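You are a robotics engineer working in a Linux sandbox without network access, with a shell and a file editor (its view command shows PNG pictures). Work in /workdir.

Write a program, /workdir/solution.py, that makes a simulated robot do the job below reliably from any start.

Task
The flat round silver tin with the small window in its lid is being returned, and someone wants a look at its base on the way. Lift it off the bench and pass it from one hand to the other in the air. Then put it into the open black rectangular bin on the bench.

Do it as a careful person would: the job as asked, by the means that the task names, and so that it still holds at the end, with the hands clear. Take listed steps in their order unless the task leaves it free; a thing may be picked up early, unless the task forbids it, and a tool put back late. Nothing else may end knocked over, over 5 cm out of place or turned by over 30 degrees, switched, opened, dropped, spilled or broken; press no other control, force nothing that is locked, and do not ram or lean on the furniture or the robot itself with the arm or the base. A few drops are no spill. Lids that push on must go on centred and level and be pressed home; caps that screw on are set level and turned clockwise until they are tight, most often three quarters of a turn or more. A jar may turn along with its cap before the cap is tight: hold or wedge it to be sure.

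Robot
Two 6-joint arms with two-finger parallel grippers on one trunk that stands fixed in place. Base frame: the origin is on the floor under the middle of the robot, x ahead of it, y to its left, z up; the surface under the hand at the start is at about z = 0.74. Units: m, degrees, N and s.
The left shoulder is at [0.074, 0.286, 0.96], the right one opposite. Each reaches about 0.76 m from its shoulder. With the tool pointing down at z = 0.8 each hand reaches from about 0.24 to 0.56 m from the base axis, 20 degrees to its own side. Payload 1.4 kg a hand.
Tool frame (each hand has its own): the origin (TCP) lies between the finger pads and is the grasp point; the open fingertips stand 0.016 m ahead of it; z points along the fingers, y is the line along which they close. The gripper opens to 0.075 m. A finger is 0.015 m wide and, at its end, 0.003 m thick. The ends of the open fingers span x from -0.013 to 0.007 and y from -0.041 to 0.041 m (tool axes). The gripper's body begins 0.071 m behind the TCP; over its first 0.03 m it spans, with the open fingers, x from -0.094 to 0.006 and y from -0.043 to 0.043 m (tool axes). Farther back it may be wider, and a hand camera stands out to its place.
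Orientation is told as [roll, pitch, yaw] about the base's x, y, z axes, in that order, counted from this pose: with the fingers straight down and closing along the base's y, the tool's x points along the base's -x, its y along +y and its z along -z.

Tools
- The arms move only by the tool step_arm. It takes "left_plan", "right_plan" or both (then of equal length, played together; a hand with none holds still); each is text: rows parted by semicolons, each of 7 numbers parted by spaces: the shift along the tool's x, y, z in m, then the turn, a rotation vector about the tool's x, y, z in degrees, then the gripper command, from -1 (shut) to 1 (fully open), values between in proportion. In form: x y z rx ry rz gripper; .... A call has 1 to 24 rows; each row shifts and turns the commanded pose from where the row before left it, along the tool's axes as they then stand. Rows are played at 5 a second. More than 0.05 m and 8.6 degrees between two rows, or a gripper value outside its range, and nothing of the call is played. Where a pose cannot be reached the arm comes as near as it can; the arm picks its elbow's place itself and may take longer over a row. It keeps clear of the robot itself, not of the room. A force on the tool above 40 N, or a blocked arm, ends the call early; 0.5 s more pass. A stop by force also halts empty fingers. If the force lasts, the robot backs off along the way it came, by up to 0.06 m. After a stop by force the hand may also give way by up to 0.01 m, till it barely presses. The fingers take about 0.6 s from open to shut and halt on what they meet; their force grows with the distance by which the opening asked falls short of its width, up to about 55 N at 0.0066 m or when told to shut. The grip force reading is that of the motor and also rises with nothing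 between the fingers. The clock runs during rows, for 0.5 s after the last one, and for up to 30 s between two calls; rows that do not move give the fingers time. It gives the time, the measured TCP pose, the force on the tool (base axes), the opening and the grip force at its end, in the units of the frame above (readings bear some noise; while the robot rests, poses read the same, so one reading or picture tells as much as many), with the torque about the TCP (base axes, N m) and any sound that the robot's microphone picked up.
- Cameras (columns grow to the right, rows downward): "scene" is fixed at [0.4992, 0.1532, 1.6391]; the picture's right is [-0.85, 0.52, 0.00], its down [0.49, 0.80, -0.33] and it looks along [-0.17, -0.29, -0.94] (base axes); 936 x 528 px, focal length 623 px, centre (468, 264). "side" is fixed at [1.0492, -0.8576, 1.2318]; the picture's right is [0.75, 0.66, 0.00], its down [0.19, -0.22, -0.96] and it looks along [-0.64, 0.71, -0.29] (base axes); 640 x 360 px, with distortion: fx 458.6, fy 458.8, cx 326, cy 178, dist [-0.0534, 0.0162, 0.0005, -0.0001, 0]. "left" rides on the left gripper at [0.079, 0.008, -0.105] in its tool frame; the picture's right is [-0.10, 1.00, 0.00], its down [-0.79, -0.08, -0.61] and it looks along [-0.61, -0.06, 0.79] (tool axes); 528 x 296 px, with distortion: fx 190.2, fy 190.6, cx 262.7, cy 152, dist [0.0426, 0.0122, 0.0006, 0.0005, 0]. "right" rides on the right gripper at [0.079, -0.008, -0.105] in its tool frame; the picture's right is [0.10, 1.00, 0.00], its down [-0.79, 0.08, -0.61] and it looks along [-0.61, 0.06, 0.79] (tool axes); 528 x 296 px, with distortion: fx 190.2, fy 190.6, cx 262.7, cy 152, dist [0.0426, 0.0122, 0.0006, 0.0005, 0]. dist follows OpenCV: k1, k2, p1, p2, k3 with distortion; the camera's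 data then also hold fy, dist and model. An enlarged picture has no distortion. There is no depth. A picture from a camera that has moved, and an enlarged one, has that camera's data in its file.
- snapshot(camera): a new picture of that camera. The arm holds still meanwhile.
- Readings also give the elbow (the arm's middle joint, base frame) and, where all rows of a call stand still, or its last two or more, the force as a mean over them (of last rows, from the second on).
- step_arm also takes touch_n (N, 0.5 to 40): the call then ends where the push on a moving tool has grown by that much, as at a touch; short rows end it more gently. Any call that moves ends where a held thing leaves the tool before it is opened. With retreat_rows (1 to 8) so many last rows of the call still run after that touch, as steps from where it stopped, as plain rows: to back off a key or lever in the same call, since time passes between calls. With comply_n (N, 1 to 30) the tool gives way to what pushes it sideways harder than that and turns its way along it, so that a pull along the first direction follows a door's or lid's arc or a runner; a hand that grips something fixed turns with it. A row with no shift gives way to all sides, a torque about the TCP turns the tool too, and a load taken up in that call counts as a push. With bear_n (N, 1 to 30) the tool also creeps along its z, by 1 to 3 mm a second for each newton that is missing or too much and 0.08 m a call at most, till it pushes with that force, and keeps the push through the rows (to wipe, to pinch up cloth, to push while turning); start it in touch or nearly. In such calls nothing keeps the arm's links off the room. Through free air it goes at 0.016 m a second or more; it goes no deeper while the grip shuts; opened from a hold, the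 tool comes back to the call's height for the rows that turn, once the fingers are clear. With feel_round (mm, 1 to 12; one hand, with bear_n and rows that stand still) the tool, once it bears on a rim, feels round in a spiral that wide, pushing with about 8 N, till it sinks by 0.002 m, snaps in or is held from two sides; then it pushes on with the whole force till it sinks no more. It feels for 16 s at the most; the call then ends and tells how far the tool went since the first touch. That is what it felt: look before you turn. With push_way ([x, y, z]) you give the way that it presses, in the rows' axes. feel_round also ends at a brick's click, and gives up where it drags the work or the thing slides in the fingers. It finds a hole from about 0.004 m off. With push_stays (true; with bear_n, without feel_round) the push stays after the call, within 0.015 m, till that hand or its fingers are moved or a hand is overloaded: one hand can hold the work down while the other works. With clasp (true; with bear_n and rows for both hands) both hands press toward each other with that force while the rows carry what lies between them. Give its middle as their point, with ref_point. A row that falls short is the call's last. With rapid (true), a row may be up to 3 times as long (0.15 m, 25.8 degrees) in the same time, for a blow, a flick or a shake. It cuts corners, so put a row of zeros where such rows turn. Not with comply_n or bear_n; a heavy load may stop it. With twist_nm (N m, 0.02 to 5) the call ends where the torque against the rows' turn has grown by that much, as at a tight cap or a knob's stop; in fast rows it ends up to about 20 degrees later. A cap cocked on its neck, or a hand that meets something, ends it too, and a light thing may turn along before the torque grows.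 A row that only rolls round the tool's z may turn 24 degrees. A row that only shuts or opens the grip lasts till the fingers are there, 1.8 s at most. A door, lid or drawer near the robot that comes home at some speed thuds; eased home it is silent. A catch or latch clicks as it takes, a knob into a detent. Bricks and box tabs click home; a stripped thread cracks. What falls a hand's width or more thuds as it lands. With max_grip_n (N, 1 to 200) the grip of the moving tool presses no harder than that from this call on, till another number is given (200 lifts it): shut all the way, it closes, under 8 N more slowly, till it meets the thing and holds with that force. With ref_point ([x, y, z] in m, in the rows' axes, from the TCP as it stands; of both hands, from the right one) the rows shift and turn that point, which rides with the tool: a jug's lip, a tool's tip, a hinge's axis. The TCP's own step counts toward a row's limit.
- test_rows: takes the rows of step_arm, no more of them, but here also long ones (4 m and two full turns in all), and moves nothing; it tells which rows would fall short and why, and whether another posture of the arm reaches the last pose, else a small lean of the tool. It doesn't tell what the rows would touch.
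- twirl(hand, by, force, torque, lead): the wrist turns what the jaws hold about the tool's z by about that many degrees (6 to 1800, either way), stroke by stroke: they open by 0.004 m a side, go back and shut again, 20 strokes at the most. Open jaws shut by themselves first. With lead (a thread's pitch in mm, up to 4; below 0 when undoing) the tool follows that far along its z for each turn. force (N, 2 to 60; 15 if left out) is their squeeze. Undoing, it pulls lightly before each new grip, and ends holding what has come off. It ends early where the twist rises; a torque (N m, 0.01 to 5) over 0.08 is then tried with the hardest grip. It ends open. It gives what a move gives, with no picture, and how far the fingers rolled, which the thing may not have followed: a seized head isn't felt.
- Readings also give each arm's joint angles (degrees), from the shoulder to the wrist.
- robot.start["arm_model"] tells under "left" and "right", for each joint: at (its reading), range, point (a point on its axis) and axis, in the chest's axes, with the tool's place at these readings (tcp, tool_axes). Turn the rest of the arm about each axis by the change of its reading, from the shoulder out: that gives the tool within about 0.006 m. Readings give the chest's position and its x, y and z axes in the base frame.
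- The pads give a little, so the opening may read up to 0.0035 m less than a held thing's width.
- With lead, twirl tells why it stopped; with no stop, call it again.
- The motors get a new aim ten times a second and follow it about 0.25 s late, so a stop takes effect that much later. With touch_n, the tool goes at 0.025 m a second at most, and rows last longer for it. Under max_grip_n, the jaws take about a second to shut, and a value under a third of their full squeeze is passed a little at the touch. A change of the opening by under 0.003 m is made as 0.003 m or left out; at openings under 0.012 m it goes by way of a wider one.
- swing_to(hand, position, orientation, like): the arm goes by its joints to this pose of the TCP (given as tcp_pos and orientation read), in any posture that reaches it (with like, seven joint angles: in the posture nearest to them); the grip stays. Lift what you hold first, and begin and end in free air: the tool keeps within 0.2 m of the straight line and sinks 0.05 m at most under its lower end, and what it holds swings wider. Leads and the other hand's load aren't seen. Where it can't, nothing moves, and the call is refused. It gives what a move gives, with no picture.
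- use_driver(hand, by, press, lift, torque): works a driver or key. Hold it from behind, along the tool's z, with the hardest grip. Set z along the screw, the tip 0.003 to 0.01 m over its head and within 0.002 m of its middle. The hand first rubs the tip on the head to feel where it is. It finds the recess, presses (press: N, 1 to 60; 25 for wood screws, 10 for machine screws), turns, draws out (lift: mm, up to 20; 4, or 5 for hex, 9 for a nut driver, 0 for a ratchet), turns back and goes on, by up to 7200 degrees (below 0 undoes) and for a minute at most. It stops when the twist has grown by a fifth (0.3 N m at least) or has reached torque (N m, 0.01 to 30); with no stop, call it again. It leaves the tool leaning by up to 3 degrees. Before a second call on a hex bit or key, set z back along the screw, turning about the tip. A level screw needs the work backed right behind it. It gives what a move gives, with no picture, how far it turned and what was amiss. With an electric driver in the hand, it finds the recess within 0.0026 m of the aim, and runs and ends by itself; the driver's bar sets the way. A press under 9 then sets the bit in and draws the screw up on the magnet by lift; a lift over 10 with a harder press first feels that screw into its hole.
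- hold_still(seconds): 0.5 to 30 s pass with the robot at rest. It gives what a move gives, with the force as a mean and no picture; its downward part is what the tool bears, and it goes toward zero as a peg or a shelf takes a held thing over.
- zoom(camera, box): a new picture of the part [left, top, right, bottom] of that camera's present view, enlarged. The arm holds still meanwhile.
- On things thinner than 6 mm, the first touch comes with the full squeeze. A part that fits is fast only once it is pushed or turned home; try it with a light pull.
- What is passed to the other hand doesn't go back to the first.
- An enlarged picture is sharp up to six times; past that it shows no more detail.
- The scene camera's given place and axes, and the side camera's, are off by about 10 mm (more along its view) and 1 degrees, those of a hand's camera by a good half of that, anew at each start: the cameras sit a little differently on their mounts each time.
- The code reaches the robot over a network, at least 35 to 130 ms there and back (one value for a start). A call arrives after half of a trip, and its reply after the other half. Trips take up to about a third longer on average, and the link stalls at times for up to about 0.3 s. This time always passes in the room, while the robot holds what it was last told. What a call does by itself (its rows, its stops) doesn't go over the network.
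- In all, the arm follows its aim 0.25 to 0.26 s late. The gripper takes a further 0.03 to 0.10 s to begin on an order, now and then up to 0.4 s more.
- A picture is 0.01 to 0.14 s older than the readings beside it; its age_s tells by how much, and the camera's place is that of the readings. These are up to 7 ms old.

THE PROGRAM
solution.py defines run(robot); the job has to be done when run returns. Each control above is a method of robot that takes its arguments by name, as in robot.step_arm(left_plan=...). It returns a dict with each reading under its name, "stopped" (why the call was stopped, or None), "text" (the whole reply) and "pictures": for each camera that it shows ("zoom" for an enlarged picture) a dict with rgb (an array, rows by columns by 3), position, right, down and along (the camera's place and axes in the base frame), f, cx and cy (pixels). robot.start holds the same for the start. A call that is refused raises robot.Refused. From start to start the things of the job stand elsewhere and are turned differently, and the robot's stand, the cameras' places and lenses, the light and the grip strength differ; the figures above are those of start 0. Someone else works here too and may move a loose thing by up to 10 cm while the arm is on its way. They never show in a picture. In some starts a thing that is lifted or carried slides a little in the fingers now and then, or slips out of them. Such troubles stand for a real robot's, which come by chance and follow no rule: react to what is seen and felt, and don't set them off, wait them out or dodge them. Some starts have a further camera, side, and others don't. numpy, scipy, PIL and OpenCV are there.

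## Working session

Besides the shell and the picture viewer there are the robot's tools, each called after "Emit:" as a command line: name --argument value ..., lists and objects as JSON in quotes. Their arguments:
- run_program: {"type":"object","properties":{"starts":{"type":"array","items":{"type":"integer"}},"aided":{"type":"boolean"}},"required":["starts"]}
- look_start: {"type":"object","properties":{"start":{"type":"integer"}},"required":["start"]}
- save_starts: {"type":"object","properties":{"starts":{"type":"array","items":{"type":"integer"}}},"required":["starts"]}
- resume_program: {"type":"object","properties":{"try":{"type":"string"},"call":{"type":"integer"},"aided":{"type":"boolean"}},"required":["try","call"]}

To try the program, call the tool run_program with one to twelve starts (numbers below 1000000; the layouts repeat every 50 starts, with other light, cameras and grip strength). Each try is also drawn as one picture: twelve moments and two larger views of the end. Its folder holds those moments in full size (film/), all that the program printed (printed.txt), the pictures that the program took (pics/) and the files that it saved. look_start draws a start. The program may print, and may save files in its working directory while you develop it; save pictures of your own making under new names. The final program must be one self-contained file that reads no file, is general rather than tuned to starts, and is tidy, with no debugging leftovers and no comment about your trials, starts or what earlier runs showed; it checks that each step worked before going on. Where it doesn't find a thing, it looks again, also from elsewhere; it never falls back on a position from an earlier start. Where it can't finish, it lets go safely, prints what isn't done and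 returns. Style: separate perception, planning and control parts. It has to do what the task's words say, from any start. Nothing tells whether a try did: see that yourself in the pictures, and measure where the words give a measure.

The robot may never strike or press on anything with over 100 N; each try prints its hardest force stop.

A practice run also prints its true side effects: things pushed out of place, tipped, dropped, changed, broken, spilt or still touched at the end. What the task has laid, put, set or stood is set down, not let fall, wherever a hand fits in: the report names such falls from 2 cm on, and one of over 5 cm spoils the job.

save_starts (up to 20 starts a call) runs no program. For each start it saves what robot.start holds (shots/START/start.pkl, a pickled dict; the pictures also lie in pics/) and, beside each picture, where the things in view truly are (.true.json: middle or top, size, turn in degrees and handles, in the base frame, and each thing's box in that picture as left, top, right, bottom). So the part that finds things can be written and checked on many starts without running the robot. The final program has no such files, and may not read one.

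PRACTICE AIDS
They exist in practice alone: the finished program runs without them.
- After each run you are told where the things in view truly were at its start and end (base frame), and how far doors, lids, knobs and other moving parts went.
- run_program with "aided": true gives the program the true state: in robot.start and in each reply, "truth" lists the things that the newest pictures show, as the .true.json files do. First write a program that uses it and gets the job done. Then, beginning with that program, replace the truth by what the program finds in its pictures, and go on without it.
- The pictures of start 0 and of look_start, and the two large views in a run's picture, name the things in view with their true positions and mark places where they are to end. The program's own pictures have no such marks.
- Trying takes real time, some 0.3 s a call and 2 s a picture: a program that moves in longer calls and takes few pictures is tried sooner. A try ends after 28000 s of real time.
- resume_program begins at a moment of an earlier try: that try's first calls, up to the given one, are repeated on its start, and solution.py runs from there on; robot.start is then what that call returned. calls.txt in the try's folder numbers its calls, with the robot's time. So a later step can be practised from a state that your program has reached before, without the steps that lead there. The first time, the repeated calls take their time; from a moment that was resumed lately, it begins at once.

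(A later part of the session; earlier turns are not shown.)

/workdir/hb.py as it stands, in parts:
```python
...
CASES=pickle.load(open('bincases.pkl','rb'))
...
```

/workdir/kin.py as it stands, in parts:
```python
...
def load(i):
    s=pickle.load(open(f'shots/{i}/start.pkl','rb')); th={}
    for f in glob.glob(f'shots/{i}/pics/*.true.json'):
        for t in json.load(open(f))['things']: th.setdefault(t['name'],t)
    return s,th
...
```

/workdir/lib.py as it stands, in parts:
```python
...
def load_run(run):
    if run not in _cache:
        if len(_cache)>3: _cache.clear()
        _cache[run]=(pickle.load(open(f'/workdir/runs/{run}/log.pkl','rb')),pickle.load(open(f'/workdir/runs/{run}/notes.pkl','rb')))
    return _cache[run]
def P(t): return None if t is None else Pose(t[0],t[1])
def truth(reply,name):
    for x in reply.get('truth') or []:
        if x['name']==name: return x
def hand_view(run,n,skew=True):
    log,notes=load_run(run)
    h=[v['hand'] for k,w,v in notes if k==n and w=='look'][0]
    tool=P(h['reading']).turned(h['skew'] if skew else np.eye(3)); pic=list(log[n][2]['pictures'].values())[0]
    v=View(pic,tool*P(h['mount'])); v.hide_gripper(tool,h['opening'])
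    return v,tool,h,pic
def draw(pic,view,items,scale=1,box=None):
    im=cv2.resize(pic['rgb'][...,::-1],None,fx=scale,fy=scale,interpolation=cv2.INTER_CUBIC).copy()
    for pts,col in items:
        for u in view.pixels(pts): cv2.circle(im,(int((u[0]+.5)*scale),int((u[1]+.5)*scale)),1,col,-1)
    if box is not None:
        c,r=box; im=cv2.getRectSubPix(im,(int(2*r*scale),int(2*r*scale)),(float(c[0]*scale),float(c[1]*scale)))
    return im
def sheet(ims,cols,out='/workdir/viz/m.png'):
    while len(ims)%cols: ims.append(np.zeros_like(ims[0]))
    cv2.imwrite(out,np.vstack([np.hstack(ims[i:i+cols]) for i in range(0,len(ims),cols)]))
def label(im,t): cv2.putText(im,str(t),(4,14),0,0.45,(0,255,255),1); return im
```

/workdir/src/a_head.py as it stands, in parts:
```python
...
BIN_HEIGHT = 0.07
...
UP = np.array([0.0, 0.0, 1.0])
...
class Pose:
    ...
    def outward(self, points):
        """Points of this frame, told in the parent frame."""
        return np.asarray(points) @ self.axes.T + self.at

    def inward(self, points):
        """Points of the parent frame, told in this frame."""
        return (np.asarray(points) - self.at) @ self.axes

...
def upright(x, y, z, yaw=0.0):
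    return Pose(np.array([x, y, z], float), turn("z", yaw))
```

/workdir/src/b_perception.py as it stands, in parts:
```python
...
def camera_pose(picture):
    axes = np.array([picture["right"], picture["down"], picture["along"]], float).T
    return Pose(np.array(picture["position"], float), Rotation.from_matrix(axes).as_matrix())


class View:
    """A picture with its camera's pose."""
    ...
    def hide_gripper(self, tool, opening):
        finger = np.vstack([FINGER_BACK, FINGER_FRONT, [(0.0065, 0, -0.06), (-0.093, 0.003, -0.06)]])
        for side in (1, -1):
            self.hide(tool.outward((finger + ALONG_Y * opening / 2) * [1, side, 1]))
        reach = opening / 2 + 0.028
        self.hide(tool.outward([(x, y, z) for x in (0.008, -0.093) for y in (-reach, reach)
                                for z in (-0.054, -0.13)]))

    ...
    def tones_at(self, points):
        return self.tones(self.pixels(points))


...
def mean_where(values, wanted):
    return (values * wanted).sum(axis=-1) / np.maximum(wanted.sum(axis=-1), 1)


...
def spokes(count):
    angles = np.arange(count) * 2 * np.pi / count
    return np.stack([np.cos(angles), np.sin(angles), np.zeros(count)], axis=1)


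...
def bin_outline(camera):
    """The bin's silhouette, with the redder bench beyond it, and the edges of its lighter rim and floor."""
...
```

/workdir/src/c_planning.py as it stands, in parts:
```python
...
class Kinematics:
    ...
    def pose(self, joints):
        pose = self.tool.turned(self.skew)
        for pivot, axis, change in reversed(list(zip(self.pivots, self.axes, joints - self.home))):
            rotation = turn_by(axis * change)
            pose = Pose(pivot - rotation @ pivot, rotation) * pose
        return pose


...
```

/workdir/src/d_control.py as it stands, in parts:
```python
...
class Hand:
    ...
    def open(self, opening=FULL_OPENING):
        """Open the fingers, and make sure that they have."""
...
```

Emit:
run_program --starts '[601,655,662,666,669,673,674,682,685,687,688,690]' --aided true

```text
start 601: the program ran to its end; ended at 83 s after 60 calls; force stops 0; side effects: none; picture: runs/033_start601/film.png
truly, at the start (base frame, m): desiccant tin middle [0.488, -0.237, 0.752], turned 61.0 degrees; returns bin middle [0.435, 0.135, 0.775], turned 115.0 degrees; lithium cell middle [0.568, -0.32, 0.749], turned -83.0 degrees; lithium cell middle [0.612, -0.32, 0.749], turned -88.0 degrees; keystone jack middle [0.566, -0.42, 0.755], turned -98.0 degrees; keystone jack middle [0.567, -0.451, 0.755], turned -107.0 degrees; lithium cell middle [0.656, -0.32, 0.749], turned -93.0 degrees; keystone jack middle [0.618, -0.422, 0.755], turned -108.0 degrees; keystone jack middle [0.571, -0.487, 0.755], turned -114.0 degrees; keystone jack middle [0.616, -0.455, 0.755], turned -97.0 degrees
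truly, at the end (base frame, m): desiccant tin middle [0.49, 0.136, 0.756], turned -143.0 degrees; returns bin middle [0.435, 0.135, 0.775], turned 115.0 degrees; lithium cell middle [0.568, -0.32, 0.749], turned -83.0 degrees; white test lead middle [0.551, 0.374, 0.743]; keystone jack middle [0.566, -0.42, 0.755], turned -98.0 degrees; keystone jack middle [0.567, -0.451, 0.755], turned -107.0 degrees; lithium cell middle [0.612, -0.32, 0.749], turned -88.0 degrees; keystone jack middle [0.571, -0.487, 0.755], turned -114.0 degrees; keystone jack middle [0.618, -0.422, 0.755], turned -108.0 degrees; keystone jack middle [0.616, -0.455, 0.755], turned -97.0 degrees; green test lead middle [0.621, 0.374, 0.743]; jacks bin middle [0.615, -0.46, 0.762], turned -90.0 degrees; lithium cell middle [0.656, -0.32, 0.749], turned -93.0 degrees; keystone jack middle [0.62, -0.491, 0.755], turned -65.0 degrees; green lead second plug middle [0.602, 0.523, 0.746], turned 0.0 degrees; green lead first plug middle [0.642, 0.498, 0.746], turned 0.0 degrees
truly, parts that move: cell tester test button slides from 0 (shut) to 3 (open) mm: -0 at the start, -0 to -0 on the way, -0 at the end; insert press power switch turns from -24 (shut) to 24 (open) degrees: -24 at the start, -24 to -24 on the way, -24 at the end; insert press handle slides from 0 (shut) to 62 (open) mm: -0 at the start, -0 to -0 on the way, -0 at the end
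Done: the tin was passed from hand to hand and lies in the bin.

start 655: the program ran to its end; ended at 79 s after 59 calls; force stops 0; side effects: none; picture: runs/033_start655/film.png
truly, at the start (base frame, m): desiccant tin middle [0.691, -0.159, 0.752], turned -42.0 degrees; returns bin middle [0.601, 0.084, 0.775], turned -180.0 degrees; lithium cell middle [0.568, -0.32, 0.749], turned -83.0 degrees; white test lead middle [0.551, 0.374, 0.743]; lithium cell middle [0.612, -0.32, 0.749], turned -88.0 degrees; keystone jack middle [0.566, -0.42, 0.755], turned -98.0 degrees
truly, at the end (base frame, m): desiccant tin middle [0.599, 0.07, 0.756], turned 44.0 degrees; returns bin middle [0.601, 0.084, 0.775], turned -180.0 degrees; lithium cell middle [0.568, -0.32, 0.749], turned -83.0 degrees; white test lead middle [0.551, 0.374, 0.743]; keystone jack middle [0.566, -0.42, 0.755], turned -98.0 degrees; keystone jack middle [0.567, -0.451, 0.755], turned -107.0 degrees; lithium cell middle [0.612, -0.32, 0.749], turned -88.0 degrees; keystone jack middle [0.571, -0.487, 0.755], turned -114.0 degrees; keystone jack middle [0.618, -0.422, 0.755], turned -108.0 degrees; green test lead middle [0.621, 0.374, 0.743]; keystone jack middle [0.616, -0.455, 0.755], turned -97.0 degrees; jacks bin middle [0.615, -0.46, 0.762], turned -90.0 degrees; lithium cell middle [0.656, -0.32, 0.749], turned -93.0 degrees; keystone jack middle [0.62, -0.491, 0.755], turned -65.0 degrees; green lead first plug middle [0.642, 0.498, 0.746], turned 0.0 degrees; lithium cell middle [0.7, -0.32, 0.749], turned -98.0 degrees
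truly, parts that move: insert press power switch turns from -24 (shut) to 24 (open) degrees: -24 at the start, -24 to -24 on the way, -24 at the end; cell tester test button slides from 0 (shut) to 3 (open) mm: -0 at the start, -0 to -0 on the way, -0 at the end; insert press handle slides from 0 (shut) to 62 (open) mm: -0 at the start, -0 to -0 on the way, -0 at the end
Done: the tin was passed from hand to hand and lies in the bin.

start 662: the program ran to its end; ended at 95 s after 76 calls; force stops 0; side effects: none; picture: runs/033_start662/film.png
truly, at the start (base frame, m): desiccant tin middle [0.413, -0.073, 0.752], turned -82.0 degrees; returns bin middle [0.524, 0.102, 0.775], turned 37.0 degrees; lithium cell middle [0.568, -0.27, 0.749], turned -83.0 degrees; lithium cell middle [0.612, -0.27, 0.749], turned -88.0 degrees; keystone jack middle [0.566, -0.37, 0.755], turned -98.0 degrees; keystone jack middle [0.567, -0.401, 0.755], turned -107.0 degrees
truly, at the end (base frame, m): desiccant tin middle [0.564, 0.073, 0.756], turned 18.0 degrees; returns bin middle [0.524, 0.102, 0.775], turned 37.0 degrees; keystone jack middle [0.566, -0.37, 0.755], turned -98.0 degrees; keystone jack middle [0.567, -0.401, 0.755], turned -107.0 degrees; lithium cell middle [0.568, -0.27, 0.749], turned -83.0 degrees; white test lead middle [0.551, 0.424, 0.743]; keystone jack middle [0.571, -0.437, 0.755], turned -114.0 degrees; keystone jack middle [0.618, -0.372, 0.755], turned -108.0 degrees; lithium cell middle [0.612, -0.27, 0.749], turned -88.0 degrees; keystone jack middle [0.616, -0.405, 0.755], turned -97.0 degrees; jacks bin middle [0.615, -0.41, 0.762], turned -90.0 degrees; keystone jack middle [0.62, -0.441, 0.755], turned -65.0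 degrees; green test lead middle [0.621, 0.424, 0.743]; white lead second plug middle [0.532, 0.573, 0.746], turned 0.0 degrees; lithium cell middle [0.656, -0.27, 0.749], turned -93.0 degrees; white lead first plug middle [0.572, 0.548, 0.746], turned 0.0 degrees
truly, parts that move: insert press power switch turns from -24 (shut) to 24 (open) degrees: -24 at the start, -24 to -24 on the way, -24 at the end; insert press handle slides from 0 (shut) to 62 (open) mm: -0 at the start, -0 to -0 on the way, -0 at the end
Setback: the tin has moved.
Done: the tin was passed from hand to hand and lies in the bin.

start 666: the program ran to its end; ended at 78 s after 65 calls; force stops 0; side effects: none; picture: runs/033_start666/film.png
truly, at the start (base frame, m): desiccant tin middle [0.438, -0.276, 0.752], turned 48.0 degrees; returns bin middle [0.559, -0.032, 0.775], turned -25.0 degrees; lithium cell middle [0.568, -0.37, 0.749], turned -83.0 degrees; keystone jack middle [0.566, -0.47, 0.755], turned -98.0 degrees; lithium cell middle [0.612, -0.37, 0.749], turned -88.0 degrees; keystone jack middle [0.567, -0.501, 0.755], turned -107.0 degrees
truly, at the end (base frame, m): desiccant tin middle [0.542, -0.056, 0.756], turned 136.0 degrees; returns bin middle [0.559, -0.032, 0.775], turned -25.0 degrees; white test lead middle [0.551, 0.324, 0.743]; lithium cell middle [0.568, -0.37, 0.749], turned -83.0 degrees; keystone jack middle [0.566, -0.47, 0.755], turned -98.0 degrees; lithium cell middle [0.612, -0.37, 0.749], turned -88.0 degrees; keystone jack middle [0.567, -0.501, 0.755], turned -107.0 degrees; green test lead middle [0.621, 0.324, 0.743]; keystone jack middle [0.571, -0.537, 0.755], turned -114.0 degrees; keystone jack middle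 [0.618, -0.472, 0.755], turned -108.0 degrees; lithium cell middle [0.656, -0.37, 0.749], turned -93.0 degrees; keystone jack middle [0.616, -0.505, 0.755], turned -97.0 degrees; jacks bin middle [0.615, -0.51, 0.762], turned -90.0 degrees; keystone jack middle [0.62, -0.541, 0.755], turned -65.0 degrees; lithium cell middle [0.7, -0.37, 0.749], turned -98.0 degrees; cable tester test button middle [0.72, 0.43, 0.78], slid to -0.0 (shut 0.0, open 0.003)
truly, parts that move: insert press power switch turns from -24 (shut) to 24 (open) degrees: -24 at the start, -24 to -24 on the way, -24 at the end; insert press handle slides from 0 (shut) to 62 (open) mm: -0 at the start, -0 to -0 on the way, -0 at the end; cable tester test button slides from 0 (shut) to 3 (open) mm: -0 at the start, -0 to -0 on the way, -0 at the end
Done: the tin was passed from hand to hand and lies in the bin.

start 669: the program ran to its end; ended at 137 s after 112 calls; force stops 0; side effects: none; picture: runs/033_start669/film.png
truly, at the start (base frame, m): desiccant tin middle [0.422, -0.219, 0.752], turned 72.0 degrees; returns bin middle [0.582, 0.092, 0.775], turned -163.0 degrees; lithium cell middle [0.568, -0.32, 0.749], turned -83.0 degrees; keystone jack middle [0.566, -0.42, 0.755], turned -98.0 degrees; lithium cell middle [0.612, -0.32, 0.749], turned -88.0 degrees; keystone jack middle [0.567, -0.451, 0.755], turned -107.0 degrees; lithium cell middle [0.656, -0.32, 0.749], turned -93.0 degrees; keystone jack middle [0.618, -0.422, 0.755], turned -108.0 degrees; keystone jack middle [0.571, -0.487, 0.755], turned -114.0 degrees; keystone jack middle [0.616, -0.455, 0.755], turned -97.0 degrees; jacks bin middle [0.615, -0.46, 0.762], turned -90.0 degrees
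truly, at the end (base frame, m): desiccant tin middle [0.603, 0.076, 0.756], turned 128.0 degrees; returns bin middle [0.582, 0.092, 0.775], turned -163.0 degrees; white test lead middle [0.551, 0.374, 0.743]; lithium cell middle [0.568, -0.32, 0.749], turned -83.0 degrees; keystone jack middle [0.566, -0.42, 0.755], turned -98.0 degrees; keystone jack middle [0.567, -0.451, 0.755], turned -107.0 degrees; lithium cell middle [0.612, -0.32, 0.749], turned -88.0 degrees; keystone jack middle [0.571, -0.487, 0.755], turned -114.0 degrees; keystone jack middle [0.618, -0.422, 0.755], turned -108.0 degrees; green test lead middle [0.621, 0.374, 0.743]; keystone jack middle [0.616, -0.455, 0.755], turned -97.0 degrees; jacks bin middle [0.615, -0.46, 0.762], turned -90.0 degrees; lithium cell middle [0.656, -0.32, 0.749], turned -93.0 degrees; keystone jack middle [0.62, -0.491, 0.755], turned -65.0 degrees; green lead first plug middle [0.642, 0.498, 0.746], turned 0.0 degrees; lithium cell middle [0.7, -0.32, 0.749], turned -98.0 degrees
truly, parts that move: insert press power switch turns from -24 (shut) to 24 (open) degrees: -24 at the start, -24 to -24 on the way, -24 at the end; insert press handle slides from 0 (shut) to 62 (open) mm: -0 at the start, -0 to -0 on the way, -0 at the end
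Setback: the tin slipped out of the right hand.
Setback: the tin has moved.
Setback: the tin slipped out of the right hand.
Done: the tin was passed from hand to hand and lies in the bin.

start 673: the program ran to its end; ended at 181 s after 126 calls; force stops 0; side effects: none; picture: runs/033_start673/film.png
truly, at the start (base frame, m): desiccant tin middle [0.488, -0.129, 0.752], turned 143.0 degrees; returns bin middle [0.473, 0.106, 0.775], turned 5.0 degrees; keystone jack middle [0.521, -0.437, 0.755], turned -114.0 degrees; keystone jack middle [0.517, -0.401, 0.755], turned -107.0 degrees; keystone jack middle [0.516, -0.37, 0.755], turned -98.0 degrees; keystone jack middle [0.57, -0.441, 0.755], turned -65.0 degrees; jacks bin middle [0.565, -0.41, 0.762], turned -90.0 degrees; keystone jack middle [0.566, -0.405, 0.755], turned -97.0 degrees; dead cells bin middle [0.565, -0.555, 0.762], turned -90.0 degrees; keystone jack middle [0.568, -0.372, 0.755], turned -108.0 degrees; lithium cell middle [0.518, -0.27, 0.749], turned -83.0 degrees; white test lead middle [0.501, 0.424, 0.743]; insert press power switch middle [0.684, 0.072, 0.795], turned to -24.0 degrees (shut -24.0, open 24.0); lithium cell middle [0.562, -0.27, 0.749], turned -88.0 degrees; insert press handle middle [0.753, 0.14, 0.957], slid to -0.0 (shut 0.0, open 0.062)
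truly, at the end (base frame, m): desiccant tin middle [0.394, -0.101, 0.752], turned -96.0 degrees; returns bin middle [0.473, 0.106, 0.775], turned 5.0 degrees; keystone jack middle [0.516, -0.37, 0.755], turned -98.0 degrees; keystone jack middle [0.517, -0.401, 0.755], turned -107.0 degrees; white test lead middle [0.501, 0.424, 0.743]; lithium cell middle [0.518, -0.27, 0.749], turned -83.0 degrees; keystone jack middle [0.521, -0.437, 0.755], turned -114.0 degrees; keystone jack middle [0.568, -0.372, 0.755], turned -108.0 degrees; lithium cell middle [0.562, -0.27, 0.749], turned -88.0 degrees; keystone jack middle [0.566, -0.405, 0.755], turned -97.0 degrees; jacks bin middle [0.565, -0.41, 0.762], turned -90.0 degrees; keystone jack middle [0.57, -0.441, 0.755], turned -65.0 degrees; green test lead middle [0.571, 0.424, 0.743]; lithium cell middle [0.606, -0.27, 0.749], turned -93.0 degrees; white lead first plug middle [0.522, 0.548, 0.746], turned 0.0 degrees; dead cells bin middle [0.565, -0.555, 0.762], turned -90.0 degrees
truly, parts that move: insert press power switch turns from -24 (shut) to 24 (open) degrees: -24 at the start, -24 to -24 on the way, -24 at the end; insert press handle slides from 0 (shut) to 62 (open) mm: -0 at the start, -0 to -0 on the way, -0 at the end; cell tester test button slides from 0 (shut) to 3 (open) mm: -0 at the start, -0 to -0 on the way, -0 at the end
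Setback: the bin was not where it had been seen.
Setback: the bin was not where it had been seen.
Setback: the bin was not where it had been seen.
Setback: the bin was not where it had been seen.
Setback: the bin was not where it had been seen.
Setback: the bin was not where it had been seen.
Setback: the bin was not where it had been seen.
Setback: the bin was not where it had been seen.
Setback: the bin was not where it had been seen.
Setback: the bin was not where it had been seen.
Setback: the bin was not where it had been seen.
Setback: the bin was not where it had been seen.
Not done: putting it in the bin

start 674: the program ran to its end; ended at 79 s after 63 calls; force stops 0; side effects: none; picture: runs/033_start674/film.png
truly, at the start (base frame, m): desiccant tin middle [0.531, -0.217, 0.752], turned 141.0 degrees; returns bin middle [0.55, 0.054, 0.775], turned 175.0 degrees; keystone jack middle [0.567, -0.451, 0.755], turned -107.0 degrees; keystone jack middle [0.571, -0.487, 0.755], turned -114.0 degrees; keystone jack middle [0.566, -0.42, 0.755], turned -98.0 degrees
truly, at the end (base frame, m): desiccant tin middle [0.544, 0.006, 0.756], turned -120.0 degrees; returns bin middle [0.55, 0.054, 0.775], turned 175.0 degrees; white test lead middle [0.551, 0.374, 0.743]; lithium cell middle [0.568, -0.32, 0.749], turned -83.0 degrees; keystone jack middle [0.566, -0.42, 0.755], turned -98.0 degrees; keystone jack middle [0.567, -0.451, 0.755], turned -107.0 degrees; lithium cell middle [0.612, -0.32, 0.749], turned -88.0 degrees; keystone jack middle [0.571, -0.487, 0.755], turned -114.0 degrees; keystone jack middle [0.618, -0.422, 0.755], turned -108.0 degrees; green test lead middle [0.621, 0.374, 0.743]; keystone jack middle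 [0.616, -0.455, 0.755], turned -97.0 degrees; jacks bin middle [0.615, -0.46, 0.762], turned -90.0 degrees; lithium cell middle [0.656, -0.32, 0.749], turned -93.0 degrees; keystone jack middle [0.62, -0.491, 0.755], turned -65.0 degrees; green lead first plug middle [0.642, 0.498, 0.746], turned 0.0 degrees; lithium cell middle [0.7, -0.32, 0.749], turned -98.0 degrees
truly, parts that move: cell tester test button slides from 0 (shut) to 3 (open) mm: -0 at the start, -0 to -0 on the way, -0 at the end; insert press power switch turns from -24 (shut) to 24 (open) degrees: -24 at the start, -24 to -24 on the way, -24 at the end; insert press handle slides from 0 (shut) to 62 (open) mm: -0 at the start, -0 to -0 on the way, -0 at the end
Done: the tin was passed from hand to hand and lies in the bin.

start 682: the program ran to its end; ended at 83 s after 65 calls; force stops 0; side effects: none; picture: runs/033_start682/film.png
truly, at the start (base frame, m): desiccant tin middle [0.365, -0.194, 0.752], turned -31.0 degrees; returns bin middle [0.439, 0.091, 0.775], turned 169.0 degrees; lithium cell middle [0.518, -0.32, 0.749], turned -83.0 degrees; lithium cell middle [0.562, -0.32, 0.749], turned -88.0 degrees; keystone jack middle [0.516, -0.42, 0.755], turned -98.0 degrees; lithium cell middle [0.606, -0.32, 0.749], turned -93.0 degrees; keystone jack middle [0.517, -0.451, 0.755], turned -107.0 degrees
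truly, at the end (base frame, m): desiccant tin middle [0.443, 0.065, 0.756], turned 66.0 degrees; returns bin middle [0.439, 0.091, 0.775], turned 169.0 degrees; lithium cell middle [0.518, -0.32, 0.749], turned -83.0 degrees; white test lead middle [0.501, 0.374, 0.743]; keystone jack middle [0.516, -0.42, 0.755], turned -98.0 degrees; keystone jack middle [0.517, -0.451, 0.755], turned -107.0 degrees; lithium cell middle [0.562, -0.32, 0.749], turned -88.0 degrees; keystone jack middle [0.521, -0.487, 0.755], turned -114.0 degrees; keystone jack middle [0.568, -0.422, 0.755], turned -108.0 degrees; green test lead middle [0.571, 0.374, 0.743]; keystone jack middle [0.566, -0.455, 0.755], turned -97.0 degrees; jacks bin middle [0.565, -0.46, 0.762], turned -90.0 degrees; lithium cell middle [0.606, -0.32, 0.749], turned -93.0 degrees; keystone jack middle [0.57, -0.491, 0.755], turned -65.0 degrees; lithium cell middle [0.65, -0.32, 0.749], turned -98.0 degrees; cable tester test button middle [0.67, 0.48, 0.78], slid to -0.0 (shut 0.0, open 0.003)
truly, parts that move: insert press power switch turns from -24 (shut) to 24 (open) degrees: -24 at the start, -24 to -24 on the way, -24 at the end; insert press handle slides from 0 (shut) to 62 (open) mm: -0 at the start, -0 to -0 on the way, -0 at the end; cable tester test button slides from 0 (shut) to 3 (open) mm: -0 at the start, -0 to -0 on the way, -0 at the end
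Setback: the tin has moved.
Done: the tin was passed from hand to hand and lies in the bin.

start 685: the program ran to its end; ended at 91 s after 70 calls; force stops 0; side effects: none; picture: runs/033_start685/film.png
truly, at the start (base frame, m): desiccant tin middle [0.371, -0.143, 0.752], turned 38.0 degrees; returns bin middle [0.418, 0.131, 0.775], turned -120.0 degrees; lithium cell middle [0.518, -0.32, 0.749], turned -83.0 degrees; lithium cell middle [0.562, -0.32, 0.749], turned -88.0 degrees; white test lead middle [0.501, 0.374, 0.743]; keystone jack middle [0.516, -0.42, 0.755], turned -98.0 degrees; lithium cell middle [0.606, -0.32, 0.749], turned -93.0 degrees; insert press power switch middle [0.684, 0.022, 0.795], turned to -24.0 degrees (shut -24.0, open 24.0); green test lead middle [0.571, 0.374, 0.743]
truly, at the end (base frame, m): desiccant tin middle [0.472, 0.103, 0.756], turned 170.0 degrees; returns bin middle [0.418, 0.131, 0.775], turned -120.0 degrees; white test lead middle [0.501, 0.374, 0.743]; lithium cell middle [0.518, -0.32, 0.749], turned -83.0 degrees; keystone jack middle [0.516, -0.42, 0.755], turned -98.0 degrees; keystone jack middle [0.517, -0.451, 0.755], turned -107.0 degrees; lithium cell middle [0.562, -0.32, 0.749], turned -88.0 degrees; keystone jack middle [0.521, -0.487, 0.755], turned -114.0 degrees; white lead second plug middle [0.482, 0.523, 0.746], turned 0.0 degrees; keystone jack middle [0.568, -0.422, 0.755], turned -108.0 degrees; green test lead middle [0.571, 0.374, 0.743]; white lead first plug middle [0.522, 0.498, 0.746], turned 0.0 degrees; keystone jack middle [0.566, -0.455, 0.755], turned -97.0 degrees; jacks bin middle [0.565, -0.46, 0.762], turned -90.0 degrees; lithium cell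 middle [0.606, -0.32, 0.749], turned -93.0 degrees; keystone jack middle [0.57, -0.491, 0.755], turned -65.0 degrees
truly, parts that move: insert press power switch turns from -24 (shut) to 24 (open) degrees: -24 at the start, -24 to -24 on the way, -24 at the end; cable tester test button slides from 0 (shut) to 3 (open) mm: -0 at the start, -0 to -0 on the way, -0 at the end; insert press handle slides from 0 (shut) to 62 (open) mm: -0 at the start, -0 to -0 on the way, -0 at the end
Setback: the tin has moved.
Done: the tin was passed from hand to hand and lies in the bin.

start 687: the program ran to its end; ended at 76 s after 57 calls; force stops 0; side effects: none; picture: runs/033_start687/film.png
truly, at the start (base frame, m): desiccant tin middle [0.59, -0.13, 0.752], turned -116.0 degrees; returns bin middle [0.408, 0.157, 0.775], turned -173.0 degrees; lithium cell middle [0.518, -0.27, 0.749], turned -83.0 degrees; lithium cell middle [0.562, -0.27, 0.749], turned -88.0 degrees; keystone jack middle [0.516, -0.37, 0.755], turned -98.0 degrees; keystone jack middle [0.517, -0.401, 0.755], turned -107.0 degrees; white test lead middle [0.501, 0.424, 0.743]; lithium cell middle [0.606, -0.27, 0.749], turned -93.0 degrees; keystone jack middle [0.568, -0.372, 0.755], turned -108.0 degrees; keystone jack middle [0.521, -0.437, 0.755], turned -114.0 degrees; insert press power switch middle [0.684, 0.072, 0.795], turned to -24.0 degrees (shut -24.0, open 24.0)
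truly, at the end (base frame, m): desiccant tin middle [0.411, 0.13, 0.756], turned -22.0 degrees; returns bin middle [0.408, 0.157, 0.775], turned -173.0 degrees; keystone jack middle [0.516, -0.37, 0.755], turned -98.0 degrees; keystone jack middle [0.517, -0.401, 0.755], turned -107.0 degrees; lithium cell middle [0.518, -0.27, 0.749], turned -83.0 degrees; white test lead middle [0.501, 0.424, 0.743]; keystone jack middle [0.521, -0.437, 0.755], turned -114.0 degrees; keystone jack middle [0.568, -0.372, 0.755], turned -108.0 degrees; lithium cell middle [0.562, -0.27, 0.749], turned -88.0 degrees; keystone jack middle [0.566, -0.405, 0.755], turned -97.0 degrees; jacks bin middle [0.565, -0.41, 0.762], turned -90.0 degrees; keystone jack middle [0.57, -0.441, 0.755], turned -65.0 degrees; green test lead middle [0.571, 0.424, 0.743]; lithium cell middle [0.606, -0.27, 0.749], turned -93.0 degrees; dead cells bin middle [0.565, -0.555, 0.762], turned -90.0 degrees; lithium cell middle [0.65, -0.27, 0.749], turned -98.0 degrees
truly, parts that move: insert press power switch turns from -24 (shut) to 24 (open) degrees: -24 at the start, -24 to -24 on the way, -24 at the end; cell tester test button slides from 0 (shut) to 3 (open) mm: -0 at the start, -0 to -0 on the way, -0 at the end; insert press handle slides from 0 (shut) to 62 (open) mm: -0 at the start, -0 to -0 on the way, -0 at the end
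Done: the tin was passed from hand to hand and lies in the bin.

start 688: the program ran to its end; ended at 99 s after 79 calls; force stops 0; side effects: none; picture: runs/033_start688/film.png
truly, at the start (base frame, m): desiccant tin middle [0.461, -0.253, 0.752], turned -123.0 degrees; returns bin middle [0.43, 0.133, 0.775], turned -179.0 degrees; keystone jack middle [0.566, -0.47, 0.755], turned -98.0 degrees; keystone jack middle [0.567, -0.501, 0.755], turned -107.0 degrees; keystone jack middle [0.571, -0.537, 0.755], turned -114.0 degrees; lithium cell middle [0.568, -0.37, 0.749], turned -83.0 degrees; keystone jack middle [0.616, -0.505, 0.755], turned -97.0 degrees; jacks bin middle [0.615, -0.51, 0.762], turned -90.0 degrees; keystone jack middle [0.618, -0.472, 0.755], turned -108.0 degrees
truly, at the end (base frame, m): desiccant tin middle [0.433, 0.092, 0.756], turned -3.0 degrees; returns bin middle [0.43, 0.133, 0.775], turned -179.0 degrees; white test lead middle [0.551, 0.324, 0.743]; lithium cell middle [0.568, -0.37, 0.749], turned -83.0 degrees; white lead second plug middle [0.532, 0.473, 0.746], turned 0.0 degrees; keystone jack middle [0.566, -0.47, 0.755], turned -98.0 degrees; white lead first plug middle [0.572, 0.448, 0.746], turned 0.0 degrees; lithium cell middle [0.612, -0.37, 0.749], turned -88.0 degrees; keystone jack middle [0.567, -0.501, 0.755], turned -107.0 degrees; green test lead middle [0.621, 0.324, 0.743]; green lead second plug middle [0.602, 0.473, 0.746], turned 0.0 degrees; keystone jack middle [0.571, -0.537, 0.755], turned -114.0 degrees; keystone jack middle [0.618, -0.472, 0.755], turned -108.0 degrees; lithium cell middle [0.656, -0.37, 0.749], turned -93.0 degrees; keystone jack middle [0.616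, -0.505, 0.755], turned -97.0 degrees; jacks bin middle [0.615, -0.51, 0.762], turned -90.0 degrees
truly, parts that move: insert press power switch turns from -24 (shut) to 24 (open) degrees: -24 at the start, -24 to -24 on the way, -24 at the end; insert press handle slides from 0 (shut) to 62 (open) mm: -0 at the start, -0 to -0 on the way, -0 at the end
Setback: the tin slipped out of the right hand.
Done: the tin was passed from hand to hand and lies in the bin.

start 690: the program ran to its end; ended at 108 s after 92 calls; force stops 0; side effects: none; picture: runs/033_start690/film.png
truly, at the start (base frame, m): desiccant tin middle [0.409, -0.158, 0.752], turned -130.0 degrees; returns bin middle [0.479, 0.027, 0.775], turned -47.0 degrees; lithium cell middle [0.568, -0.32, 0.749], turned -83.0 degrees; keystone jack middle [0.566, -0.42, 0.755], turned -98.0 degrees; lithium cell middle [0.612, -0.32, 0.749], turned -88.0 degrees; keystone jack middle [0.567, -0.451, 0.755], turned -107.0 degrees; lithium cell middle [0.656, -0.32, 0.749], turned -93.0 degrees; keystone jack middle [0.618, -0.422, 0.755], turned -108.0 degrees; keystone jack middle [0.571, -0.487, 0.755], turned -114.0 degrees; keystone jack middle [0.616, -0.455, 0.755], turned -97.0 degrees; jacks bin middle [0.615, -0.46, 0.762], turned -90.0 degrees
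truly, at the end (base frame, m): desiccant tin middle [0.447, -0.002, 0.756], turned -63.0 degrees; returns bin middle [0.479, 0.027, 0.775], turned -47.0 degrees; white test lead middle [0.551, 0.374, 0.743]; lithium cell middle [0.568, -0.32, 0.749], turned -83.0 degrees; keystone jack middle [0.566, -0.42, 0.755], turned -98.0 degrees; keystone jack middle [0.567, -0.451, 0.755], turned -107.0 degrees; white lead second plug middle [0.532, 0.523, 0.746], turned 0.0 degrees; lithium cell middle [0.612, -0.32, 0.749], turned -88.0 degrees; keystone jack middle [0.571, -0.487, 0.755], turned -114.0 degrees; white lead first plug middle [0.572, 0.498, 0.746], turned 0.0 degrees; green test lead middle [0.621, 0.374, 0.743]; keystone jack middle [0.618, -0.422, 0.755], turned -108.0 degrees; keystone jack middle [0.616, -0.455, 0.755], turned -97.0 degrees; jacks bin middle [0.615, -0.46, 0.762], turned -90.0 degrees; lithium cell middle [0.656, -0.32, 0.749], turned -93.0 degrees; keystone jack middle [0.62, -0.491, 0.755], turned -65.0 degrees
truly, parts that move: insert press power switch turns from -24 (shut) to 24 (open) degrees: -24 at the start, -24 to -24 on the way, -24 at the end; insert press handle slides from 0 (shut) to 62 (open) mm: -0 at the start, -0 to -0 on the way, -0 at the end
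Setback: the tin has moved.
Setback: the tin slipped out of the right hand.
Done: the tin was passed from hand to hand and lies in the bin.
```

```bash
cd /workdir && grep -n "placing" runs/033_start673/dev.txt | head -3; sed -n '/## passing/,$p' runs/033_start673/dev.txt | cut -c1-230 | sed -n 20,52p; cat > t60.py <<'EOF'
import sys
from lib import *
run=sys.argv[1]; log,notes=load_run(run); ims=[]
ks=sorted({k for k,w,v in notes if w=='look' and v['hand']['side']=='left' and v['hand']['held'] is not None})[1:7]
for k in ks:
    v,tool,h,pic=hand_view(run,k)
    fits=[x for kk,w,x in notes if kk==k and w=='bin?']
    print(k,len(fits))
    for x in sorted(fits,key=lambda x:-x['fit'][3]-x['likeness'])[:3]: print('   ',x['fit'][0]*1e3,x['fit'][1][:,2]*57.3,'sight %.2f fit %.2f like %.2f'%(x['fit'][2],x['fit'][3],x['likeness']))
    tb=truth(log[k][2],'returns bin'); b=upright(*tb['centre'][:2],.74,tb['yaw'])
    items=[(b.outward(bin_outline(b.inward(v.pose.at)).points),(0,0,255))]
    if fits:
        r=P(max(fits,key=lambda x:x['fit'][3]+x['likeness'])['fit']); items.append((r.outward(bin_outline(r.inward(v.pose.at)).points),(0,255,0)))
    ims.append(label(draw(pic,v,items),k))
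sheet(ims,3,'viz/m.png')
EOF
python3 t60.py 033_start673
```

```text
53:## placing tool=([475.1  75.4 791.1] z[ 27.6 -20.  -46. ] yaw -153) held=([-2.2  0.  16.2] z[  0.  -57.3   0. ] yaw 180)
64:## placing tool=([471.8  78.9 790.7] z[ 27.7 -20.  -46. ] yaw -153) held=([-1.6  0.  15.4] z[  0.  -57.3   0. ] yaw 180)
75:## placing tool=([470.4  80.9 791. ] z[ 28.8 -23.7 -43.5] yaw -152) held=([-1.8 -0.  17.6] z[  0.  -57.3   0. ] yaw 180)
## held held=([-2.2  0.  16.2] z[  0.  -57.3   0. ] yaw 180) was=([-3.7  0.  17. ] z[  0.  -57.3   0. ] yaw 180) tin=([373.3 -94.1 934.4] z[ -4.4 -19.3  53.8] yaw 80)
## placing tool=([475.1  75.4 791.1] z[ 27.6 -20.  -46. ] yaw -153) held=([-2.2  0.  16.2] z[  0.  -57.3   0. ] yaw 180)
 45 t 60.5 step l rows 7  at [428.9 105.7 952.4] F [-0.8, -0.2, -1.3] w 24.4/75.1 q [14 33 76 64 60 29] 
 46 snapshot {'camera': 'left'} tin [0.43, 0.1, 0.939] yaw -160.0 tilt 58 bin [0.473, 0.106, 0.775] yaw 5.0 tilt 0
## held held=([-1.5  0.  15.2] z[  0.  -57.3   0. ] yaw 180) was=([-2.2  0.  16.2] z[  0.  -57.3   0. ] yaw 180) tin=([430.3  98.1 939. ] z[ 12.9 -47.8  28.8] yaw 65)
 47 t 62.1 step l rows 2  at [ 410.8  107.4 1004.1] F [-5.4, 0.3, -4.6] w 24.4/75.1 q [14 29 69 75 60 29] 
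 48 snapshot {'camera': 'left'} tin [0.412, 0.102, 0.99] yaw -160.0 tilt 58 bin [0.473, 0.106, 0.775] yaw 5.0 tilt 0
## held held=([-1.6  0.  15.4] z[  0.  -57.3   0. ] yaw 180) was=([-1.5  0.  15.2] z[  0.  -57.3   0. ] yaw 180) tin=([411.6  99.6 990.6] z[ 13.3 -48.   28.4] yaw 64)
 49 t 64.5 step l rows 7  at [330.5 327.  985.4] F [4.4, -0.4, 2.3] w 24.4/75.1 q [ -6  -4 107  62  88  -6] 
 50 snapshot {'camera': 'scene'} tin [0.336, 0.324, 0.965] yaw 179.0 tilt 88 bin [0.473, 0.106, 0.775] yaw 5.0 tilt 0
## survey bin=([466.7 113.  740. ] z[ 0.   0.  57.3] yaw 6) tin=None lid_up=True
## SETBACK why=the bin was not where it had been seen
## placing tool=([471.8  78.9 790.7] z[ 27.7 -20.  -46. ] yaw -153) held=([-1.6  0.  15.4] z[  0.  -57.3   0. ] yaw 180)
 51 t 69.3 step l rows 7  at [429.9 114.  951.2] F [1.1, -0.3, -0.2] w 24.4/75.1 q [13 32 76 64 62 28] 
 52 snapshot {'camera': 'left'} tin [0.432, 0.108, 0.935] yaw -160.0 tilt 60 bin [0.473, 0.106, 0.775] yaw 5.0 tilt 0
## held held=([-1.4  0.  17.3] z[  0.  -57.3   0. ] yaw 180) was=([-1.6  0.  15.4] z[  0.  -57.3   0. ] yaw 180) tin=([431.3 105.8 935.7] z[ 12.6 -48.5  27.7] yaw 66)
 53 t 70.9 step l rows 2  at [ 412.9  115.2 1003.7] F [5.0, 0.5, -0.7] w 24.4/75.1 q [13 28 70 74 62 28] 
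 54 snapshot {'camera': 'left'} tin [0.415, 0.11, 0.987] yaw -160.0 tilt 60 bin [0.473, 0.106, 0.775] yaw 5.0 tilt 0
## held held=([-1.8 -0.  17.6] z[  0.  -57.3   0. ] yaw 180) was=([-1.4  0.  17.3] z[  0.  -57.3   0. ] yaw 180) tin=([414.7 107.6 987.7] z[ 13.2 -48.6  27.4] yaw 65)
 55 t 73.1 step l rows 6  at [329.1 324.6 984.1] F [4.7, -0.2, 1.3] w 24.4/75.1 q [ -6  -4 107  63  87  -6] 
 56 snapshot {'camera': 'scene'} tin [0.333, 0.322, 0.958] yaw 180.0 tilt 87 bin [0.473, 0.106, 0.775] yaw 5.0 tilt 0
## survey bin=([466.8 113.2 740. ] z[ 0.   0.  57.3] yaw 6) tin=None lid_up=True
## SETBACK why=the bin was not where it had been seen
## placing tool=([470.4  80.9 791. ] z[ 28.8 -23.7 -43.5] yaw -152) held=([-1.8 -0.  17.6] z[  0.  -57.3   0. ] yaw 180)
 57 t 77.2 step l rows 6  at [423.2 123.1 948.5] F [-8.7, 1.6, -2.8] w 24.4/75.1 q [10 29 84 59 56 26] 
 58 snapshot {'camera': 'left'} tin [0.425, 0.113, 0.929] yaw -158.0 tilt 55 bin [0.473, 0.106, 0.775] yaw 5.0 tilt 0
## held held=([-0.3 -0.  23.3] z[  0.  -57.3   0. ] yaw 180) was=([-1.8 -0.  17.6] z[  0.  -57.3   0. ] yaw 180) tin=([424.5 110.2 928.8] z[ 11.8 -46.   32.1] yaw 70)
 59 t 78.8 step l rows 2  at [ 406.2  124.2 1002.4] F [-2.7, -0.1, -3.7] w 24.4/75.1 q [11 25 77 69 56 26] 
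 60 snapshot {'camera': 'left'} tin [0.407, 0.114, 0.982] yaw -158.0 tilt 55 bin [0.473, 0.106, 0.775] yaw 5.0 tilt 0
## held held=([-0.3  0.  23.2] z[  0.  -57.3   0. ] yaw 180) was=([-0.3 -0.  23.3] z[  0.  -57.3   0. ] yaw 180) tin=([407.  111.3 982.7] z[ 12.3 -46.   31.9] yaw 69)
 61 t 81.1 step l rows 6  at [329.2 325.4 984. ] F [4.6, -0.3, 0.4] w 24.4/75.1 q [ -6  -4 107  62  87  -6] 
 62 snapshot {'camera': 'scene'} tin [0.334, 0.322, 0.958] yaw -180.0 tilt 87 bin [0.473, 0.106, 0.775] yaw 5.0 tilt 0
## survey bin=([466.7 113.2 740. ] z[ 0.   0.  57.3] yaw 6) tin=None lid_up=True
46 5
    [531.8  54.9 739.4] [-1.5 -2.1 57.2] sight 0.60 fit 0.21 like 0.38
    [598.4  63.1 733.5] [ 0.6 -0.8 57.3] sight 0.39 fit 0.21 like 0.19
    [588.7  63.2 745.6] [-0.8  1.4 57.3] sight 0.41 fit 0.16 like 0.16
48 0
52 3
    [596.9  71.1 737.9] [-0.1 -0.6 57.3] sight 0.41 fit 0.15 like 0.24
    [555.3  81.7 761.6] [-5.2 -0.6 57.1] sight 0.54 fit 0.12 like 0.18
    [593.4 105.3 735.6] [ 0.8  1.5 57.3] sight 0.36 fit 0.10 like -0.10
54 0
58 5
    [480.7  61.7 741.1] [-0.9 -0.6 57.3] sight 0.72 fit 0.36 like 0.33
    [560.9 102.5 741.7] [-1.3 -3.8 57.2] sight 0.38 fit 0.20 like 0.23
    [586.2  97.3 733.7] [ 0.3 -3.6 57.2] sight 0.40 fit 0.20 like 0.14
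60 4
    [530.6  37.7 742.2] [ 0.4  1.1 57.3] sight 0.49 fit 0.25 like 0.40
    [485.1  26.2 742.2] [-1.3 -0.9 57.3] sight 0.71 fit 0.30 like 0.26
    [542.1  56.8 755. ] [-2.1  1.3 57.2] sight 0.45 fit 0.14 like 0.27
```

View /workdir/viz/m.png

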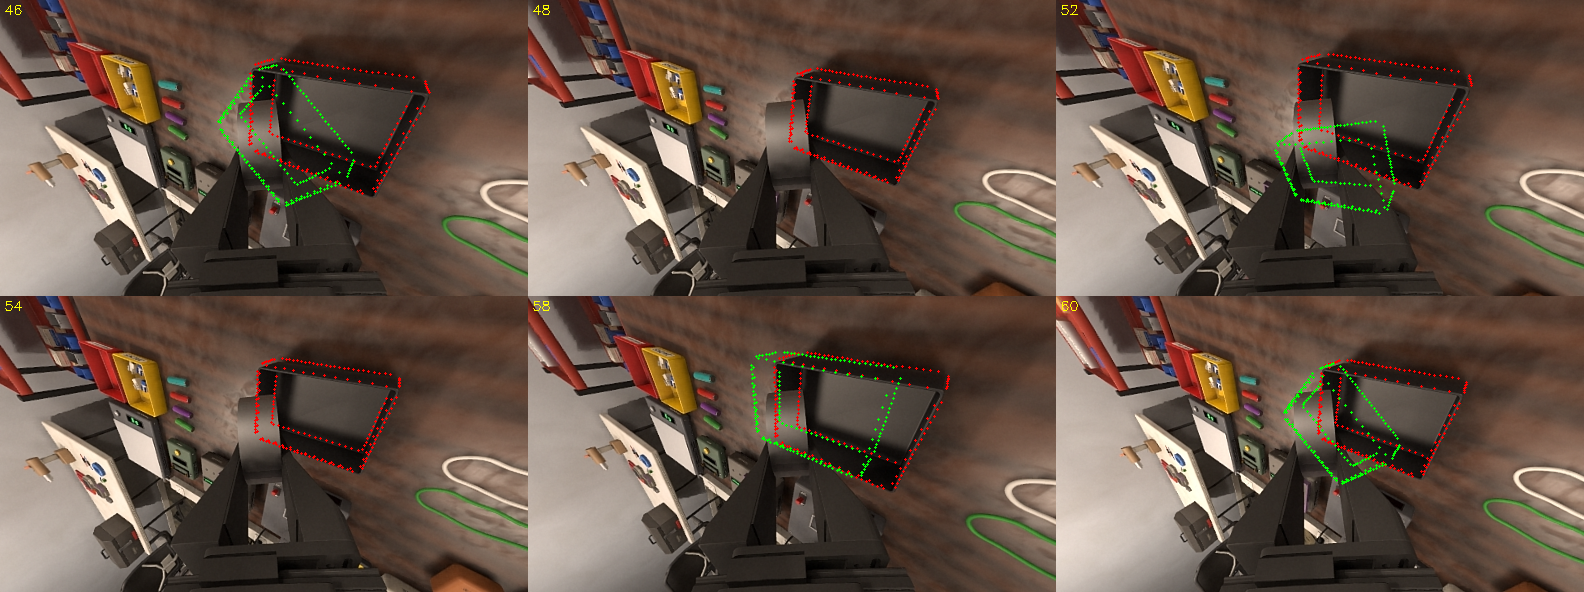

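```bash
cd /workdir && cat > t61.py <<'EOF'
from hb import *
def stats(v,b):
    t,s=v.tones_at(b.outward(UP*BIN_HEIGHT+0.04*spokes(8))); r=t[:,1]; m=mean_where(r,s)
    return m,mean_where(np.abs(r-m),s),mean_where(t[:,2],s)
log,notes=load_run('033_start673')
for k in (46,48,52,54):
    v,tool,h,pic=hand_view('033_start673',k); tb=truth(log[k][2],'returns bin')
    print(k,np.round(stats(v,upright(*tb['centre'][:2],.74,tb['yaw'])),3).tolist())
A=[]
for c in CASES:
    v=View(c['pic'],P(c['tool'])*P(c['mount'])); v.hide_gripper(P(c['tool']),c['opening']); A.append(stats(v,P(c['ref'])))
np.set_printoptions(precision=3)
print(np.percentile(A,[0,2,10,50,90,98,100],axis=0).T)
A=[]
for i in sorted(os.listdir('shots'),key=int):
    st=pickle.load(open(f'shots/{i}/start.pkl','rb'))
    import json
    for cam in('scene','side'):
        if cam not in st['pictures']: continue
        f=glob.glob(f'shots/{i}/pics/*{cam}.true.json'); th=[x for x in json.load(open(f[0]))['things'] if x['name']=='returns bin']
        if not th: continue
        p=st['pictures'][cam]; v=View(p,camera_pose(p)); A.append((int(i),cam=='side',*stats(v,upright(*th[0]['centre'][:2],.74,th[0]['yaw']))))
A=np.array(A); print(len(A))
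for s in(0,1): print(np.percentile(A[A[:,1]==s,2:],[0,2,10,50,90,98,100],axis=0).T)
EOF
python3 t61.py; grep -n "colour\b\|redness\|WOOD_TONE\|strange" src/b_perception.py
```

```text
46 [0.271, 0.013, 0.122]
48 [0.277, 0.006, 0.125]
52 [0.274, 0.005, 0.124]
54 [0.274, 0.01, 0.127]
[[-0.153 -0.118 -0.018  0.053  0.138  0.223  0.248]
 [ 0.003  0.006  0.009  0.021  0.042  0.066  0.127]
 [-0.125 -0.065 -0.047  0.01   0.067  0.122  0.138]]
102
[[-0.244 -0.082 -0.022  0.057  0.162  0.199  0.217]
 [ 0.004  0.005  0.006  0.01   0.026  0.032  0.083]
 [-0.115 -0.076 -0.054  0.016  0.075  0.086  0.094]]
[[-0.198 -0.163 -0.044  0.051  0.157  0.207  0.373]
 [ 0.005  0.006  0.007  0.013  0.028  0.035  0.099]
 [-0.158 -0.1   -0.052  0.007  0.069  0.091  0.093]]
15:ANY_TONE, BRIGHTNESS, WOOD_TONE = np.zeros(3), np.array([1.0, 0.0, 0.0]), np.array([0.0, 2.0, 0.0])
80:        """As `read`, but as log brightness, redness and yellowness, which the light changes little."""
268:    colour = np.abs(mean_where(tones[:, :16, 1], face_seen)) + np.abs(mean_where(tones[:, :16, 2], face_seen))
270:    score = (0.6 * stands_out + 0.4 * window if with_window else stands_out) - 1.5 * uneven - 0.3 * colour
335:    colour = np.linalg.norm((upper + lower)[..., 1:] / 2, axis=2).mean(axis=1)
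336:    return edges - 0.5 * colour - 0.5 * np.linalg.norm(upper - lower, axis=2).mean(axis=1)
400:    """Places round the tin where the picture shows something of another colour than wood or grey."""
407:    strange = in_sight & (np.linalg.norm(colours - share[:, None] * wood, axis=1) > 0.4)
409:    solid = cv2.morphologyEx(strange.reshape(side, side).astype(np.uint8), cv2.MORPH_OPEN, np.ones((2, 2)))
439:        parts.append(Outline.of_line(first + foot, last + foot, count, outward, WOOD_TONE))
448:            parts.append(Outline.of_line(corner + 0.1 * rim, corner + 0.9 * rim, 7, beyond, WOOD_TONE))
479:    redness = inner_tones[..., 1]
480:    uneven = mean_where(np.abs(redness - mean_where(redness, seen)[:, None]), seen)
490:    redness = tones[..., 1]
491:    plain = mean_where(np.abs(redness - mean_where(redness, in_sight)[:, None]), in_sight) < 0.08
492:    likely = places[plain & in_sight.any(axis=1) & (mean_where(redness, in_sight) < 0.25)]
```

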